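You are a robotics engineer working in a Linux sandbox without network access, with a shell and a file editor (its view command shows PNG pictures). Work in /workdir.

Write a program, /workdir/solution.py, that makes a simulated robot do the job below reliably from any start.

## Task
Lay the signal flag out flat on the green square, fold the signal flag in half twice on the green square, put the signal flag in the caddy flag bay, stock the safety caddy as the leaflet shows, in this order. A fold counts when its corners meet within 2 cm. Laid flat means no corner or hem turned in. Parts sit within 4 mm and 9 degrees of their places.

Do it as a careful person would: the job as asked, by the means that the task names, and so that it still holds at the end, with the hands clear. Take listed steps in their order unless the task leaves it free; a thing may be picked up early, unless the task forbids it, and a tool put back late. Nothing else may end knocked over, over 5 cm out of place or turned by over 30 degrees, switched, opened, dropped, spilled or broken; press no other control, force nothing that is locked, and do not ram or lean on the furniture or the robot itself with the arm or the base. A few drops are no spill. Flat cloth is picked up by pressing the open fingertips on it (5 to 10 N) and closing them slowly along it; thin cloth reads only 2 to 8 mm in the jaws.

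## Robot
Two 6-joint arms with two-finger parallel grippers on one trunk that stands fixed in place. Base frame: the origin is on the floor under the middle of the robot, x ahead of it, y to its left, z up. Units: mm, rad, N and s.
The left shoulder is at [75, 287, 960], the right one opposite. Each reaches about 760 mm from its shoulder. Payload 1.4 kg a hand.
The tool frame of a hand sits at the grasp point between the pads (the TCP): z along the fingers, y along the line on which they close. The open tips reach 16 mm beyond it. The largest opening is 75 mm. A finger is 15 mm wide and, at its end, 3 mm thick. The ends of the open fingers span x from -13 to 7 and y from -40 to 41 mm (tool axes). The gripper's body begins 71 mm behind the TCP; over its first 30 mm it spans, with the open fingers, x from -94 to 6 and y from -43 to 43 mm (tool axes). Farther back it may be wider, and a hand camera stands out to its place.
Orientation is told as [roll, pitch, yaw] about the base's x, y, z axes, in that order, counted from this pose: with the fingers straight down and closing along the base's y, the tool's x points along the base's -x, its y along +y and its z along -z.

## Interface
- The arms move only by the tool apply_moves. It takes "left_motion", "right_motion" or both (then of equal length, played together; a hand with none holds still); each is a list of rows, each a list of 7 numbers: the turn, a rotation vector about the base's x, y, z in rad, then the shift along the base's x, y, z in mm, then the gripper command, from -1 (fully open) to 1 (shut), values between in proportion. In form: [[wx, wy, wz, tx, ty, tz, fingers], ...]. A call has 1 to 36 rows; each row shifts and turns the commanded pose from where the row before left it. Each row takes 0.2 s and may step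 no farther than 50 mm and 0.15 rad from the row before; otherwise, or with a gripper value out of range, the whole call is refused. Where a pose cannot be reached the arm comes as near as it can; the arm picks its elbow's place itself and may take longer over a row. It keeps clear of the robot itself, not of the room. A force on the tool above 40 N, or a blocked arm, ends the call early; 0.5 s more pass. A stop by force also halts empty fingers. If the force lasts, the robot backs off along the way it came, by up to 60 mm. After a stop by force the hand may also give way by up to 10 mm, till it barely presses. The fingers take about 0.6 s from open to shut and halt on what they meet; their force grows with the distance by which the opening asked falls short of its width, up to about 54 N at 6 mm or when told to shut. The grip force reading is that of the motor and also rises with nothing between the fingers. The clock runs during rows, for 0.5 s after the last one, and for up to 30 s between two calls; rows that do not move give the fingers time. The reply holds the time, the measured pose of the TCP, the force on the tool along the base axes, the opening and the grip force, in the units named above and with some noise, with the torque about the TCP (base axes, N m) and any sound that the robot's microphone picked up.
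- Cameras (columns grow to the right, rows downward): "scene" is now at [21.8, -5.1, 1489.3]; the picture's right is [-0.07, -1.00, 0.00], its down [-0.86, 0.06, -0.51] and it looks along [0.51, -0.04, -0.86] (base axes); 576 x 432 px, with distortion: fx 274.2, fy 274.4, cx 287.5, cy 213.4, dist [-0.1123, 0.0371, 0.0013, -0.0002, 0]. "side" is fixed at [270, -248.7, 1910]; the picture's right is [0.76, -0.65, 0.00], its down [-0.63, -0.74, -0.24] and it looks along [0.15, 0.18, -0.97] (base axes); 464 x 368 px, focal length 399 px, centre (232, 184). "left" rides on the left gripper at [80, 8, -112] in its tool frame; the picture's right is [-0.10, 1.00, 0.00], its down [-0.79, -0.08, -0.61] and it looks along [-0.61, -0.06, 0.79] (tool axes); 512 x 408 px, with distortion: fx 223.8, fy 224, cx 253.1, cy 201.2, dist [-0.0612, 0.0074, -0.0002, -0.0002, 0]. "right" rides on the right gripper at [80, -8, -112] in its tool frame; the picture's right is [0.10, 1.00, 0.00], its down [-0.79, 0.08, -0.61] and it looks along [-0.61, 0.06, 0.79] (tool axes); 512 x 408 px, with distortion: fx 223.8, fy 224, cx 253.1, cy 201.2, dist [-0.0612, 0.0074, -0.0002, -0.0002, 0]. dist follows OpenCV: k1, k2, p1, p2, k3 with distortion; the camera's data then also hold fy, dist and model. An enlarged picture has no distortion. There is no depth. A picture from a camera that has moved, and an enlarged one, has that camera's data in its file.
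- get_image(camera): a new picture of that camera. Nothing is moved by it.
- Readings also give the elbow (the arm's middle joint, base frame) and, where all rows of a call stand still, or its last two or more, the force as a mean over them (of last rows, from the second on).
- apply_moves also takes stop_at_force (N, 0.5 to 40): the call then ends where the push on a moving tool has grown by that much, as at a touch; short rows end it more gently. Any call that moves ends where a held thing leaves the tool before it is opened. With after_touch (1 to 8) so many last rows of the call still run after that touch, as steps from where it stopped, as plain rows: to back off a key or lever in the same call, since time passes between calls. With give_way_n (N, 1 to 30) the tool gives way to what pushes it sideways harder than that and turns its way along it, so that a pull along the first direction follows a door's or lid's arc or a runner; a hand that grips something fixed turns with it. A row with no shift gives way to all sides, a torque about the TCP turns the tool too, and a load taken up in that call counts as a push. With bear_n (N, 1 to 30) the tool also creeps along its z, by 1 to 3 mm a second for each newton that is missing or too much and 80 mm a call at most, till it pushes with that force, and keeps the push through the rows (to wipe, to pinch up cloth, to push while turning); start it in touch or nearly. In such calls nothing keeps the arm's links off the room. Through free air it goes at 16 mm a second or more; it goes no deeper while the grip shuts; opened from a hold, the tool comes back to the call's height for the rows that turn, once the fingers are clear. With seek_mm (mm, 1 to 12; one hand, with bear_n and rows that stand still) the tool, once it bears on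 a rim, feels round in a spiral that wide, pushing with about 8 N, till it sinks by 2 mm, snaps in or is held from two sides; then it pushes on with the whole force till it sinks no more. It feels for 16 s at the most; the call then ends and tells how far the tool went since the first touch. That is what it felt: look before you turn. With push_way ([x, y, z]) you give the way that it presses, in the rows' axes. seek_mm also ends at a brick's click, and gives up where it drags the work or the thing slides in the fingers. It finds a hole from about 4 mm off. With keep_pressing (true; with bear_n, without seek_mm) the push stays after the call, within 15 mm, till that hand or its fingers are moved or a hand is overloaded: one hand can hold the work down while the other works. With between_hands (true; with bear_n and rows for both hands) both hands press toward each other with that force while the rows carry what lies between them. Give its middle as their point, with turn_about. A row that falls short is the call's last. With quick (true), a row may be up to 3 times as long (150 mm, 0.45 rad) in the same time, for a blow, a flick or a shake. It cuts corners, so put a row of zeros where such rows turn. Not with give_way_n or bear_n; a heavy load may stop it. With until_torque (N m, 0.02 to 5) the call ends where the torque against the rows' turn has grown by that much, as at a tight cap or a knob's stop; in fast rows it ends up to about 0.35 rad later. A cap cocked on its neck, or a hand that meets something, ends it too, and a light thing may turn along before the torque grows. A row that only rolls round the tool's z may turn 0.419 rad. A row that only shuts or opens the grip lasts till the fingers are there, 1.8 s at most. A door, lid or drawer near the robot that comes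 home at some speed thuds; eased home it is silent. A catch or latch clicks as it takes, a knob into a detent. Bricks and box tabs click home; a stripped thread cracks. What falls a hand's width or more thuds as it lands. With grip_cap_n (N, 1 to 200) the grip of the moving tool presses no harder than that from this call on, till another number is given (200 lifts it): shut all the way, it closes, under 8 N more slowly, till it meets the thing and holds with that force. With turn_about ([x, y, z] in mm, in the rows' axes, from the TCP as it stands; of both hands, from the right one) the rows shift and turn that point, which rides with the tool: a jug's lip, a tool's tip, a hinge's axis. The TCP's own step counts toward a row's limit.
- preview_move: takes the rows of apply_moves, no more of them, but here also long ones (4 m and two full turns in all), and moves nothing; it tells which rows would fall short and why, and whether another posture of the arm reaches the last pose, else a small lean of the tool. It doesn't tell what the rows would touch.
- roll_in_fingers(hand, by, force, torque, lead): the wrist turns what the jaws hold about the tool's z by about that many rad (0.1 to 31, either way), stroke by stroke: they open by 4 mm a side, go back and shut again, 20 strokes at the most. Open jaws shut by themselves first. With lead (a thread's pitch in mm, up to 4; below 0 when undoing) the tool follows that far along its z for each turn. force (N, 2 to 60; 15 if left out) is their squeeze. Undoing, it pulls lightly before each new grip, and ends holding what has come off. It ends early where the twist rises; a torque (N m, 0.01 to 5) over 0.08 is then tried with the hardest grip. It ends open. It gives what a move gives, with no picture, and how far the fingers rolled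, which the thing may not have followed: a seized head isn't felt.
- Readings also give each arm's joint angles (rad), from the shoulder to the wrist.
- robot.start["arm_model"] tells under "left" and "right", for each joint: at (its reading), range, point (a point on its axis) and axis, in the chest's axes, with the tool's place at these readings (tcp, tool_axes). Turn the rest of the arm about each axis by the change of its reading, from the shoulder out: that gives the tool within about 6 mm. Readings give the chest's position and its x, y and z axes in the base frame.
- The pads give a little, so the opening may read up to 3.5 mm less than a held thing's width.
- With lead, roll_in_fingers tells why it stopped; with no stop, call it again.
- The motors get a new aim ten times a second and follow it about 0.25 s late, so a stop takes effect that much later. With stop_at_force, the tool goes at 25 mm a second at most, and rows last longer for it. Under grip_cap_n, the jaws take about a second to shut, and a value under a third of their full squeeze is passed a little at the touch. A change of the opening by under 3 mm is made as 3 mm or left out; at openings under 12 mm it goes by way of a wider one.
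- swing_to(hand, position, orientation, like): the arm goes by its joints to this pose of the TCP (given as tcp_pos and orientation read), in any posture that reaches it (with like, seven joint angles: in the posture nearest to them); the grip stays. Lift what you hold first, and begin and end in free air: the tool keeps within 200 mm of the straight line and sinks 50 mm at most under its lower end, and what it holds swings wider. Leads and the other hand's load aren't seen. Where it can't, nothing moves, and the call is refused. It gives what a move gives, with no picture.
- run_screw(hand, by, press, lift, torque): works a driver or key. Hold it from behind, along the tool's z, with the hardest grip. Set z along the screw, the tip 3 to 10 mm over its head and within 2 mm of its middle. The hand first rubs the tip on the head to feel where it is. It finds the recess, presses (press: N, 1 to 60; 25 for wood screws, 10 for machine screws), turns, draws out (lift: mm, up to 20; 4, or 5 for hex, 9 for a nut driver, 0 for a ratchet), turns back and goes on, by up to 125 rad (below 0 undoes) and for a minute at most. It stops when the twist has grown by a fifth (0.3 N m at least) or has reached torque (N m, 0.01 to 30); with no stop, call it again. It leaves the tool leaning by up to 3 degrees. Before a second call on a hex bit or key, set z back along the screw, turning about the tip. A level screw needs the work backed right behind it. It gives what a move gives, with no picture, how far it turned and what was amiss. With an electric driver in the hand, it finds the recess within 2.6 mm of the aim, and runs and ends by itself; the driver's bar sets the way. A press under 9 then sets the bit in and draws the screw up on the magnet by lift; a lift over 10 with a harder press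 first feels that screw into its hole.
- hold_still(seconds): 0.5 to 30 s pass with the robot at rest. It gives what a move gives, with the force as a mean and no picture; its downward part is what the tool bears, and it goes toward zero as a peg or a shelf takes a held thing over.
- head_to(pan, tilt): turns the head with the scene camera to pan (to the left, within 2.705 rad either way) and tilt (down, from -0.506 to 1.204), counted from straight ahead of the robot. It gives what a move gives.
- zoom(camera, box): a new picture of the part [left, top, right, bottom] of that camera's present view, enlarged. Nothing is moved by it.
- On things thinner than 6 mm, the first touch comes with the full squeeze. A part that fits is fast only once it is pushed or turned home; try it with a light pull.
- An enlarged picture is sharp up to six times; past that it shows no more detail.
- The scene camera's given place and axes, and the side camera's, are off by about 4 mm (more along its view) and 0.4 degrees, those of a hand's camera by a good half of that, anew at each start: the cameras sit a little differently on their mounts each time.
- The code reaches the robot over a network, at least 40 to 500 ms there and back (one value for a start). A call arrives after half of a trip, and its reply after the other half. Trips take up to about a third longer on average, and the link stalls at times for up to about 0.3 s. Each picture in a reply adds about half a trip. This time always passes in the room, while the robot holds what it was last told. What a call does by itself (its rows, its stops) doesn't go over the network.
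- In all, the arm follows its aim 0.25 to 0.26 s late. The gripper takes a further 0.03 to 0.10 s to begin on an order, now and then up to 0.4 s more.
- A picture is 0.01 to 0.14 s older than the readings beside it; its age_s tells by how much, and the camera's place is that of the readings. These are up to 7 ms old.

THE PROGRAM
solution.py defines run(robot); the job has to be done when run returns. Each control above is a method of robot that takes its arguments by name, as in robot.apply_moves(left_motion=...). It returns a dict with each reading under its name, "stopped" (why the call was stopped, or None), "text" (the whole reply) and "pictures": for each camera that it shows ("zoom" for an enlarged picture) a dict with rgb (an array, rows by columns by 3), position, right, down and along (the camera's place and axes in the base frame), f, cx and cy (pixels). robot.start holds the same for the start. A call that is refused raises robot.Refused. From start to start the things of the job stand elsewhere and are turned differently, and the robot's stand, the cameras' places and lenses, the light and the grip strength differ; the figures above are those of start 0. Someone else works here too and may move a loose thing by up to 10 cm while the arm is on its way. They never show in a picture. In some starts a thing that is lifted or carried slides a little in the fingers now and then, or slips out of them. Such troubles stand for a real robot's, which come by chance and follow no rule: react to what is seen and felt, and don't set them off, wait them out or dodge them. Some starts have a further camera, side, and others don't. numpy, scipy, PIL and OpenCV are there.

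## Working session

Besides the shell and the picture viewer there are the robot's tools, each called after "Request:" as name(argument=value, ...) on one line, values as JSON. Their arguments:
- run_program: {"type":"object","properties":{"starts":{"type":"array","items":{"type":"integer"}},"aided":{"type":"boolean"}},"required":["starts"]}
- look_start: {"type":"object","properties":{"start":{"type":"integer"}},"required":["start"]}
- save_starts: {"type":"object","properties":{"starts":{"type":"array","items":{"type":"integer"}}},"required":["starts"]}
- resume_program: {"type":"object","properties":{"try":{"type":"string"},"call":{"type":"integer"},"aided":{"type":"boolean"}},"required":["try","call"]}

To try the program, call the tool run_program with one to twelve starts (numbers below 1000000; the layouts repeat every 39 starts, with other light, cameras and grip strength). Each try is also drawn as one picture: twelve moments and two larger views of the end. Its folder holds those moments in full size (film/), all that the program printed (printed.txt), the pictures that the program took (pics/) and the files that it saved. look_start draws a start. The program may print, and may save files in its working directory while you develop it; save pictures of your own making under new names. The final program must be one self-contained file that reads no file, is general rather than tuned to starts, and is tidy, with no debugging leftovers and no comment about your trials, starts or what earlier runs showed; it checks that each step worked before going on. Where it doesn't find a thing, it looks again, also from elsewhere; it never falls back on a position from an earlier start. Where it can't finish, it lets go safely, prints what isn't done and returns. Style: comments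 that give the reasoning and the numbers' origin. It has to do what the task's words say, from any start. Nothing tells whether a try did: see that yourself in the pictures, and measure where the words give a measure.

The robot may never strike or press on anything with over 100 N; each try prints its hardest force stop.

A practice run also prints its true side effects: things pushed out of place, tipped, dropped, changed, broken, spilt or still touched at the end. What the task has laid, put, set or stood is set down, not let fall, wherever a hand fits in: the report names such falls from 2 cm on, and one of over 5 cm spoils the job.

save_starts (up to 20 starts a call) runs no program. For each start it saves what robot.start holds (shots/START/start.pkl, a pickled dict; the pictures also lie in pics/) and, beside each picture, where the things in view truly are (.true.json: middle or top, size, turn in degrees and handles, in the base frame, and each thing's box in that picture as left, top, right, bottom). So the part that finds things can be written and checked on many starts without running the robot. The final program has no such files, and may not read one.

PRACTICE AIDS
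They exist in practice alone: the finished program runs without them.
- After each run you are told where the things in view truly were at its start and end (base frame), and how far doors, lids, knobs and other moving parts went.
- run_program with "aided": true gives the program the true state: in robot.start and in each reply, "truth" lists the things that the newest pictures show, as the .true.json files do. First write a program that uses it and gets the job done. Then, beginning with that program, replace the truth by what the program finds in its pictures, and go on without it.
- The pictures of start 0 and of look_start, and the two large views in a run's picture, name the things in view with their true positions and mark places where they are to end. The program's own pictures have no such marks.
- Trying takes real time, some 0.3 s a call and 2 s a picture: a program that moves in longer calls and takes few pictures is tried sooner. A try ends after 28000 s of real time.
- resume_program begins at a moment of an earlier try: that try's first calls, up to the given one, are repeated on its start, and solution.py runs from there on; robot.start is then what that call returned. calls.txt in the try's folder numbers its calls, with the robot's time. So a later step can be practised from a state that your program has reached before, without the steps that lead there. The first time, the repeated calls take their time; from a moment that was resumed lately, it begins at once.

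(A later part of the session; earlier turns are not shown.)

View /workdir/v/m.png

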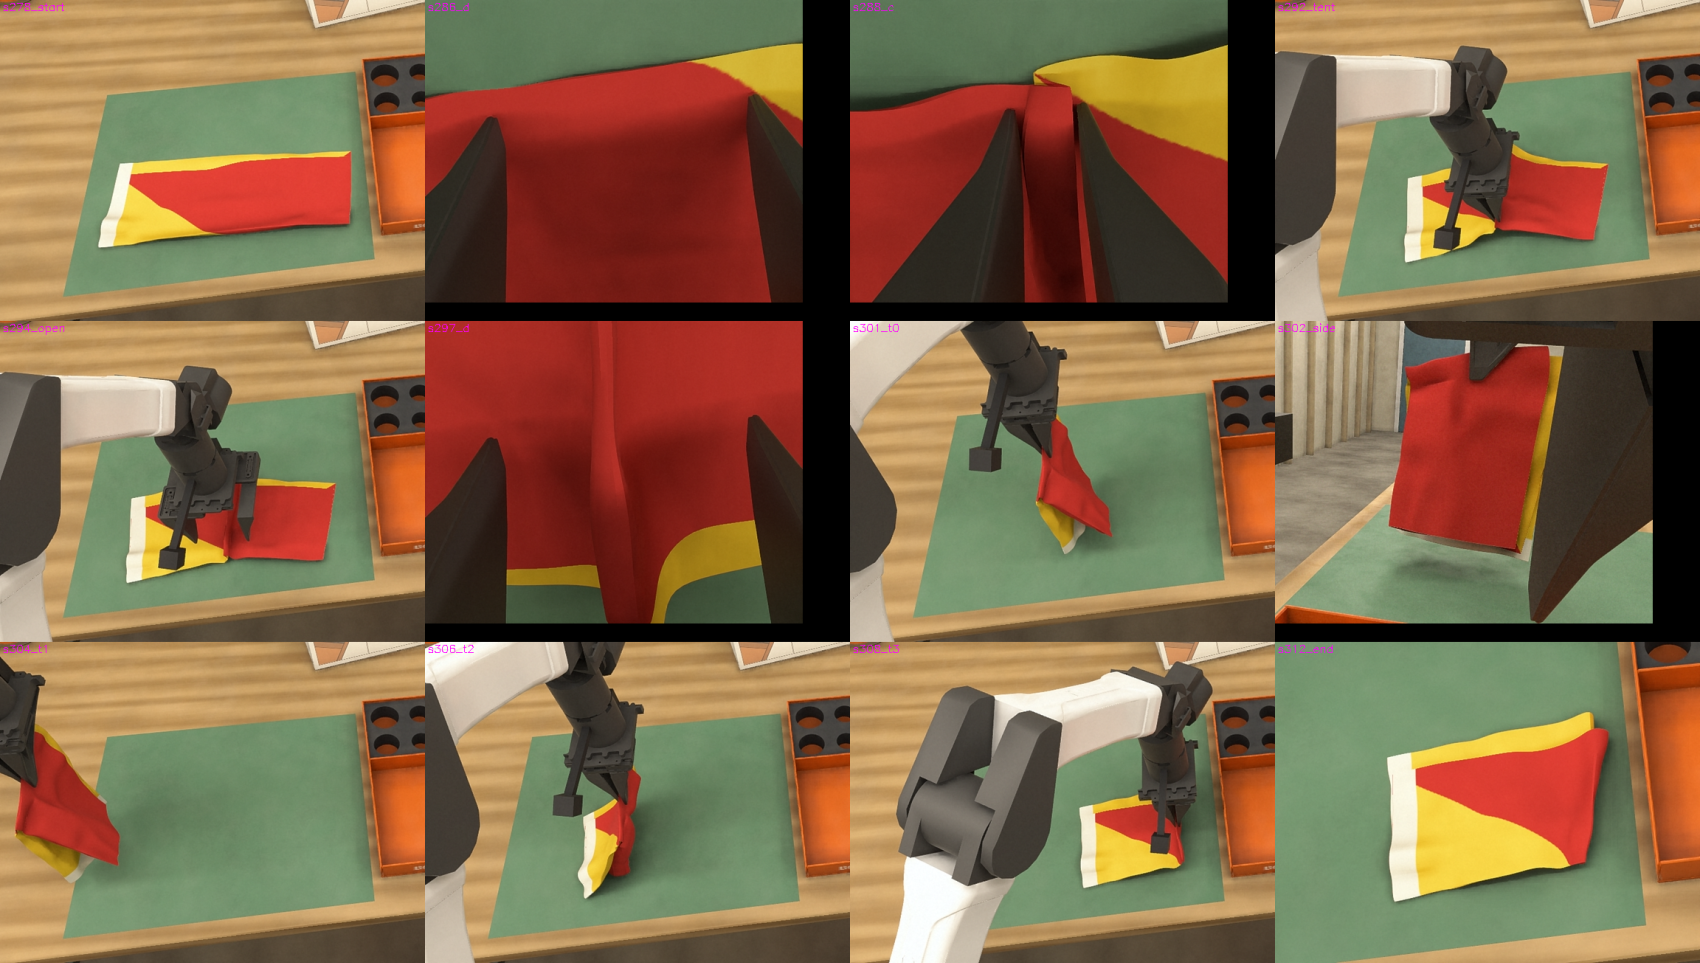

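```bash
cd /workdir; ls; ls dev tools src; wc -l src/* dev/cloth.py dev/devhead.py; cat dev/e96.py; cat dev/e91.py; cat tools/b.sh tools/last.sh
```

```text
__pycache__
dev
pics
runs
shots
solution.py
src
start0
tools
v
dev:
base.py
cam0.py
cloth.py
devhead.py
e1.py
e10.py
e11.py
e12.py
e13.py
e14.py
e15.py
e16.py
e17.py
e18.py
e19.py
e2.py
e20.py
e21.py
e22.py
e23.py
e24.py
e25.py
e26.py
e27.py
e28.py
e29.py
e3.py
e30.py
e31.py
e32.py
e33.py
e34.py
e35.py
e36.py
e37.py
e38.py
e39.py
e4.py
e40.py
e41.py
e42.py
e43.py
e44.py
e45.py
e46.py
e47.py
e48.py
e49.py
e5.py
e50.py
e51.py
e52.py
e53.py
e54.py
e55.py
e56.py
e57.py
e58.py
e59.py
e6.py
e60.py
e61.py
e62.py
e63.py
e64.py
e65.py
e66.py
e67.py
e68.py
e69.py
e7.py
e70.py
e71.py
e72.py
e73.py
e74.py
e75.py
e76.py
e77.py
e78.py
e79.py
e8.py
e80.py
e81.py
e82.py
e83.py
e84.py
e85.py
e86.py
e87.py
e88.py
e89.py
e9.py
e90.py
e91.py
e92.py
e93.py
e94.py
e95.py
e96.py
k1.py
kin0.py
lay.py
n.py
pnp0.py

src:
00_head.py
10_geometry.py
20_arm.py
30_bench.py

tools:
b.sh
last.sh
mm.py
st.py
two.py
   37 src/00_head.py
  280 src/10_geometry.py
  289 src/20_arm.py
  170 src/30_bench.py
  513 dev/cloth.py
   59 dev/devhead.py
 1348 total
def run(robot):
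    b=restore(robot,'103_start0',277); L,R=b.left,b.right; snap_f(b,'start')
    A,B,C,D=corners(b); v=unit(B-A); u=np.array([-v[1],v[0]]); c=(A+B)/2-122*u; yaw=heading(u); LOG(c)
    watch(b,(440,-190),h=130,tilt=35); side=([320,200,TABLE],[540,200,TABLE-10],[450,200,TABLE+220],[340,60,TABLE])
    down2(b,{L:(c,AX(0,0,yaw))},72,6); snap_tips(b,L,'d')
    close2(b,(L,),72,19,rows=12,force=6); snap_tips(b,L,'c'); L.play([L.aim],[0]); LOG('gap',L.gap); TT(L)
    shift2(b,{L:[0,0,22]},step=5); L.resume_from_reading(); goto2(b,{L:[(at_height(c,32),AX(0,0,yaw))]}); snap_f(b,'tent'); mark(b,'tent')
    open2(b,(L,),72,rows=6); snap_f(b,'open'); mark(b,'open'); m=c+50*u
    goto2(b,{L:[(at_height(m,32),AX(0,0,yaw))]}); L.shift(at_height(m,8)-L.tip,step=6,rest=1); LOG(L.tip); snap_tips(b,L,'d')
    L.fingers(19,rows=8,rest=0); L.play([L.aim],[0]); LOG('gap',L.gap); TT(L); mark(b,'regrip')
    lay_path(b,m[0],([(204,90),(204,180)],[(300,190),(400,190)],[(360,160),(300,140),(220,115)],[(140,80),(90,50,0,5),(55,20,0,5)]),side=side)
def run(robot):
    b=restore(robot,'075_start0',260); L,R=b.left,b.right; G=Gp(b); snap_f(b,'start')
    if not fold_one(b): return
    margin_pinch(b)
    shift2(b,{L:[0,-15,40]},step=8); snap_f(b,'lifted')
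#!/bin/bash
# build a development solution: modules + the given experiment
cd /workdir; cat src/[0-8]*.py dev/devhead.py "$@" > solution.py; python3 -m py_compile solution.py
#!/bin/bash
cd /workdir; d=$(ls -d runs/* | tail -1); echo $d; grep -v -e ' sight ' -e 'MARK $' $d/log.txt | cut -c1-220; python3 -c "import cv2,numpy; cv2.imwrite('v/m.png',numpy.zeros((8,8,3),numpy.uint8))"; python3 tools/mm.py v/m.png ${1:-4} $d/s[0-9]*.png; python3 -c "
import cv2
im=cv2.imread('v/m.png'); k=min(1,1700/im.shape[1]); cv2.imwrite('v/m.png',cv2.resize(im,None,fx=k,fy=k,interpolation=cv2.INTER_AREA))"
```

```bash
cd /workdir; cat src/00_head.py src/10_geometry.py
```

```text
"""Flatten and fold the signal flag, stow it, and stock the safety caddy."""
import copy
import math

import cv2
import numpy as np
from scipy import ndimage
from scipy.optimize import least_squares
from scipy.spatial.transform import Rotation

# ---------------------------------------------------------------------------
# The things of the job. Lengths are in mm and were measured in enlarged
# pictures. Where the things stand is always found anew.
# ---------------------------------------------------------------------------
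TABLE = 740.0                    # height of the bench top
SQUARE = (360.0, 440.0)          # green square: depth, width
# The caddy's own x points from the flag bay to the foam, its y to the left.
CADDY = (320.0, 234.0)
RIM, FOAM, FLOOR = 40.0, 34.0, 4.0   # heights over the bench
BAY_MIDDLE, BAY = (-63.0, 0.0), (184.0, 224.0)
HOLES = {                        # x, y, radius; who goes where is the leaflet's "from above"
    "signal horn": (122.2, 80.0, 24.5),
    "flashlight": (122.2, 18.0, 18.5),
    "spare plug tube": (122.2, -36.1, 14.5),
    "shear pin tube": (122.2, -86.1, 12.5),
    "large bung": (63.2, 83.0, 21.5),
    "medium bung": (63.2, 24.0, 16.5),
    "small bung": (63.2, -26.1, 11.5),
    "patch tub": (63.2, -82.1, 20.0),
}
UP = np.array([0.0, 0.0, 1.0])


class Failed(Exception):
    """A step did not work and cannot be mended."""


# ---------------------------------------------------------------------------
# Geometry and cameras
# ---------------------------------------------------------------------------
def turn(vector):
    """Rotation matrix of a rotation vector."""
    return cv2.Rodrigues(np.asarray(vector, float))[0]


def turn_of(matrix):
    """Rotation vector of a rotation matrix."""
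    return Rotation.from_matrix(matrix).as_rotvec()


def unit(v):
    v = np.asarray(v, float)
    return v / (np.linalg.norm(v, axis=-1, keepdims=True) + 1e-12)


def length(v):
    return float(np.linalg.norm(v))


def wrap(angle, period=2 * math.pi):
    return (angle + period / 2) % period - period / 2


def heading(v):
    return math.atan2(v[1], v[0])


def toward(angle):
    return np.array([math.cos(angle), math.sin(angle)])


def at_height(xy, height):
    """The 3D point(s) at this height over the bench."""
    xy = np.asarray(xy, float)[..., :2]
    return np.concatenate([xy, np.full(xy.shape[:-1] + (1,), TABLE + height)], -1)


def placed(pose, xy):
    """Where points of a thing lie whose pose on the bench is (x, y, yaw)."""
    c, s = math.cos(pose[2]), math.sin(pose[2])
    return np.asarray(xy, float) @ np.array([[c, s], [-s, c]]) + pose[:2]


def local(pose, xy):
    """The inverse of placed()."""
    c, s = math.cos(pose[2]), math.sin(pose[2])
    return (np.asarray(xy, float)[..., :2] - pose[:2]) @ np.array([[c, -s], [s, c]])


def box_corners(size, margin=0.0):
    """Corners of a rectangle, anticlockwise from the far left one."""
    return np.array([[1, 1], [-1, 1], [-1, -1], [1, -1]]) * (np.array(size) / 2 + margin)


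WOOD, ORANGE, GREEN, DARK, RED, YELLOW, PALE, BLUE = range(1, 9)


def colour_classes(rgb):
    """Class of each pixel. Hue (degrees) keeps the things apart in any light:
    red 1-8, orange 17-23, wood 30-41, yellow 44-56, green 84-146, blue about 218."""
    smooth = cv2.GaussianBlur(rgb, (0, 0), 0.9).astype(np.float32) / 255
    hue, sat, val = cv2.split(cv2.cvtColor(smooth, cv2.COLOR_RGB2HSV))
    hue = np.where(hue > 330, hue - 360, hue)
    classes = np.zeros(hue.shape, np.uint8)
    classes[(sat < 0.32) & (val < 0.42)] = DARK
    classes[val < 0.13] = DARK
    classes[(sat < 0.3) & (val >= 0.42)] = PALE
    lit = val > 0.18
    classes[lit & (hue > 26) & (hue < 46) & (sat >= 0.32) & (sat < 0.7)] = WOOD
    classes[lit & (hue > 12) & (hue <= 26) & (sat > 0.55)] = ORANGE
    classes[lit & (hue <= 12) & (sat > 0.5)] = RED
    classes[lit & (hue > 36) & (hue < 64) & (sat > np.interp(hue, [40, 46], [0.7, 0.52]))] = YELLOW
    classes[(val > 0.22) & (hue > 68) & (hue < 175) & (sat > 0.12) & (classes != PALE)] = GREEN
    classes[(hue > 68) & (hue < 175) & (sat > 0.12) & (val >= 0.42) & (val < 0.78)] = GREEN
    classes[lit & (hue > 200) & (hue < 245) & (sat > 0.35)] = BLUE
    return classes


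def sample(image, uv, smooth=True):
    """Values of an image at pixel positions of any shape; 0 outside it."""
    flat = np.clip(uv, -1e4, 1e4).reshape(-1, 2).astype(np.float32)
    count = len(flat)
    flat = np.vstack([flat, np.zeros((-count % 256 + 256, 2), np.float32)])  # remap wants a 2D block
    out = cv2.remap(image, flat.reshape(-1, 256, 2), None,
                    cv2.INTER_LINEAR if smooth else cv2.INTER_NEAREST)
    return out.reshape(len(flat), -1)[:count].reshape(uv.shape[:-1] + image.shape[2:])


class View:
    """A picture with its camera: place p and axes R (columns right, down, along)."""

    def __init__(self, picture):
        self.rgb = np.ascontiguousarray(picture["rgb"])
        self.p = np.array(picture["position"], float)
        axes = np.array([picture["right"], picture["down"], picture["along"]], float).T
        self.R = Rotation.from_matrix(axes).as_matrix()
        self.f = np.array([picture["f"], picture.get("fy", picture["f"])], float)
        self.centre = np.array([picture["cx"], picture["cy"]], float)
        self.dist = np.array(picture.get("dist", np.zeros(5)), float)
        self.size = np.array(self.rgb.shape[1::-1])
        self.classes = colour_classes(self.rgb)
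        self.smooth = cv2.GaussianBlur(self.rgb.astype(np.float32), (0, 0), 0.7)

    def at(self, p, R):
        """The same picture, taken to be from another pose."""
        view = copy.copy(self)
        view.p, view.R = p, R
        return view

    def nudged(self, step):
        """The same picture, its camera turned by step[:3] and shifted by step[3:6]."""
        return self.at(self.p + step[3:6], turn(step[:3]) @ self.R)

    def project(self, points):
        q = (np.asarray(points, float) - self.p) @ self.R
        # Points far off the axis are kept out there: the lens model folds them back.
        depth = np.maximum(q[..., 2], 0.5 * np.hypot(q[..., 0], q[..., 1]) + 1e-6)
        x, y = q[..., 0] / depth, q[..., 1] / depth
        k1, k2, p1, p2, k3 = self.dist
        r = x * x + y * y
        bent = np.stack([x * k + 2 * p1 * x * y + p2 * (r + 2 * x * x),
                         y * k + p1 * (r + 2 * y * y) + 2 * p2 * x * y], -1)
        return bent * self.f + self.centre

    def inside(self, uv, border=0):
        return np.all((uv >= border) & (uv <= self.size - 1 - border), -1)

    def hide(self, polygon):
        """Take a polygon (pixels) out of all measurements."""
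        cv2.fillPoly(self.classes, [np.round(np.clip(polygon, -1e4, 1e4)).astype(np.int32)], 0)


class Plan:
    """A picture redrawn as a map of the level plane at some height; rows run along x."""

    def __init__(self, view, low, high, height, step):
        self.low, self.step = np.array(low, float), step
        self.xy = np.stack(np.meshgrid(np.arange(low[0], high[0], step),
                                       np.arange(low[1], high[1], step), indexing="ij"), -1)
        uv = view.project(at_height(self.xy, height))
        self.rgb = sample(view.smooth, uv)
        self.classes = sample(view.classes, uv, smooth=False)

    def mask(self, *classes):
        return np.isin(self.classes, classes)

    def best_match(self, layers, yaws, reach):
        """The pose (x, y, yaw) and score at which a pattern fits best.
        Each layer is a mask with a function that weighs the pattern's own points."""
        ticks = np.arange(-round(reach / self.step), round(reach / self.step) + 1) * self.step
        grid = np.stack(np.meshgrid(ticks, ticks, indexing="ij"), -1)
        best = (None, -np.inf)
        for yaw in yaws:
            own = local(np.array([0, 0, yaw]), grid)
            score = sum(cv2.filter2D(mask.astype(np.float32), -1, weigh(own).astype(np.float32),
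                                     borderType=cv2.BORDER_CONSTANT) for mask, weigh in layers)
            cell = np.unravel_index(score.argmax(), score.shape)
            if score[cell] * self.step ** 2 > best[1]:
                best = (np.array([*self.xy[cell], yaw]), score[cell] * self.step ** 2)
        return best


def within(own, size, margin=0.0, middle=(0.0, 0.0)):
    """Which points lie in a rectangle."""
    return np.all(np.abs(own - middle) <= np.array(size) / 2 + margin, -1)


# ---------------------------------------------------------------------------
# Fitting outlines to pictures
# ---------------------------------------------------------------------------
class Outline:
    """Points on edges. Each has the edge's direction, the way out of the thing, and
    the colour classes to be met inside and outside (as bit sets)."""

    def __init__(self, points, along, out, inner, outer):
        self.points = np.asarray(points, float)
        self.along, self.out = (np.broadcast_to(v, self.points.shape) for v in (along, out))
        self.inner, self.outer = (
            np.full(len(points), sum(1 << c for c in classes)) for classes in (inner, outer))

    def __add__(self, other):
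        both = copy.copy(self)
        for name, value in vars(self).items():
            setattr(both, name, np.concatenate([value, getattr(other, name)]))
        return both

    def __radd__(self, zero):
        return self


def straight_edge(a, b, inner, outer, count=56):
    """A level edge from a to b with the thing on its left."""
    share = (np.arange(1, count) / count)[:, None]
    along = unit(b - a)
    return Outline(a + share * (b - a), along, np.cross(along, UP), inner, outer)


def square_outline(pose):
    corners = at_height(placed(pose, box_corners(SQUARE)), 0)
    return sum(straight_edge(corners[i - 1], corners[i], [GREEN], [WOOD]) for i in range(4))


def caddy_outline(pose, eye):
    """The rims of the holes, and the caddy's outline as it shows from the eye."""
    angles = np.arange(32) * math.pi / 16
    out = np.c_[np.cos(angles), np.sin(angles), 0 * angles]
    edges = [Outline(at_height(placed(pose, hole[:2]), FOAM) + hole[2] * out, np.cross(UP, out),
                     out, [DARK, ORANGE], [DARK]) for hole in HOLES.values()]
    corners = placed(pose, box_corners(CADDY))
    for i in range(4):
        a, b = corners[i - 1], corners[i]
        # A wall that faces the eye ends at its foot, any other at its rim.
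        faces_eye = np.dot([b[1] - a[1], a[0] - b[0]], eye[:2] - a) > 0
        height = 0 if faces_eye else RIM
        edges.append(straight_edge(at_height(a, height), at_height(b, height), [ORANGE], [WOOD, GREEN]))
    return sum(edges)


def find_edges(view, outline, reach):
    """Look up to reach pixels across each outline point for the edge that it stands for.
    Gives which were found, where (pixels), and the edges' outward normals."""
    uv = view.project(outline.points)
    along = unit(view.project(outline.points + 0.5 * outline.along) - uv)
    normal = np.c_[along[:, 1], -along[:, 0]]
    outward = view.project(outline.points + 0.5 * outline.out) - uv
    normal *= np.where((normal * outward).sum(1) < 0, -1, 1)[:, None]
    offsets = np.arange(-reach - 4, reach + 4.01, 0.5)
    probes = uv[:, None] + normal[:, None] * offsets[:, None]
    profile = sum(sample(view.smooth, probes + k * along[:, None]) for k in (-1.5, 0, 1.5)) / 3
    slope = 2 * np.linalg.norm(ndimage.gaussian_filter1d(profile, 1.5, axis=1, order=1), axis=2)
    bits = 1 << sample(view.classes, probes, smooth=False).astype(int)
    # The colours are read 3 px (6 probes) to either side, clear of the blur.
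    right_colours = ((np.roll(bits, 6, 1) & outline.inner[:, None] > 0)
                     & (np.roll(bits, -6, 1) & outline.outer[:, None] > 0))
    peak = (slope > np.roll(slope, 1, 1)) & (slope >= np.roll(slope, -1, 1)) & (slope > 3.5)
    # Grain makes slopes of up to about 3 levels a pixel; from 12 on an edge is beyond doubt.
    merit = np.where(peak & right_colours & (np.abs(offsets) <= reach),
                     np.minimum(slope, 12) * np.exp(-(offsets / reach) ** 2), 0)
    best = np.clip(merit.argmax(1), 1, len(offsets) - 2)
    a, b, c = (slope[np.arange(len(uv)), best + k] for k in (-1, 0, 1))
    offset = offsets[best] + np.clip(0.25 * (a - c) / np.minimum(a - 2 * b + c, -1e-6), -0.5, 0.5)
    spot = uv + normal * offset[:, None]
    return (merit.max(1) > 0) & view.inside(spot, 4), spot, normal


class Fit:
    """Fits numbers x so that outlines meet the edges in their pictures.
    scene(x) gives a list of (view, outline); spread tells how far from start x may be."""

    PIXEL_NOISE = 0.6   # three times the scatter, as neighbouring points err alike

    def __init__(self, scene, start, spread, reaches=(12, 8, 5, 3, 2)):
        start, spread = np.array(start, float), np.array(spread, float)
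        self.x = start
        for reach in reaches:
            edges = [find_edges(view, outline, reach) for view, outline in scene(self.x)]

            def misses(x):
                return np.concatenate([
                    ((view.project(outline.points[found]) - spot[found]) * normal[found]).sum(1)
                    for (view, outline), (found, spot, normal) in zip(scene(x), edges)])

            for _ in range(3):   # Gauss-Newton; Cauchy weights shut out false edges
                self.miss = misses(self.x)
                slopes = np.array([(misses(self.x + step) - self.miss) * 1e3
                                   for step in np.diag(spread) * 1e-3]).reshape(len(start), -1).T
                weight = 1 / (1 + (self.miss / (0.25 * reach)) ** 2) / self.PIXEL_NOISE ** 2
                firmness = slopes.T @ (slopes * weight[:, None])
                pull = slopes.T @ (weight * self.miss) + (self.x - start) / spread
                self.x = self.x - spread * np.linalg.solve(firmness + np.eye(len(start)), pull)
        self.information = firmness / np.outer(spread, spread)
        self.doubt = spread * np.sqrt(np.diag(np.linalg.inv(firmness + np.eye(len(start)))))
        self.found = np.concatenate([found for found, _, _ in edges])
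        self.agreeing = int((np.abs(self.miss) < 1.0).sum())
```

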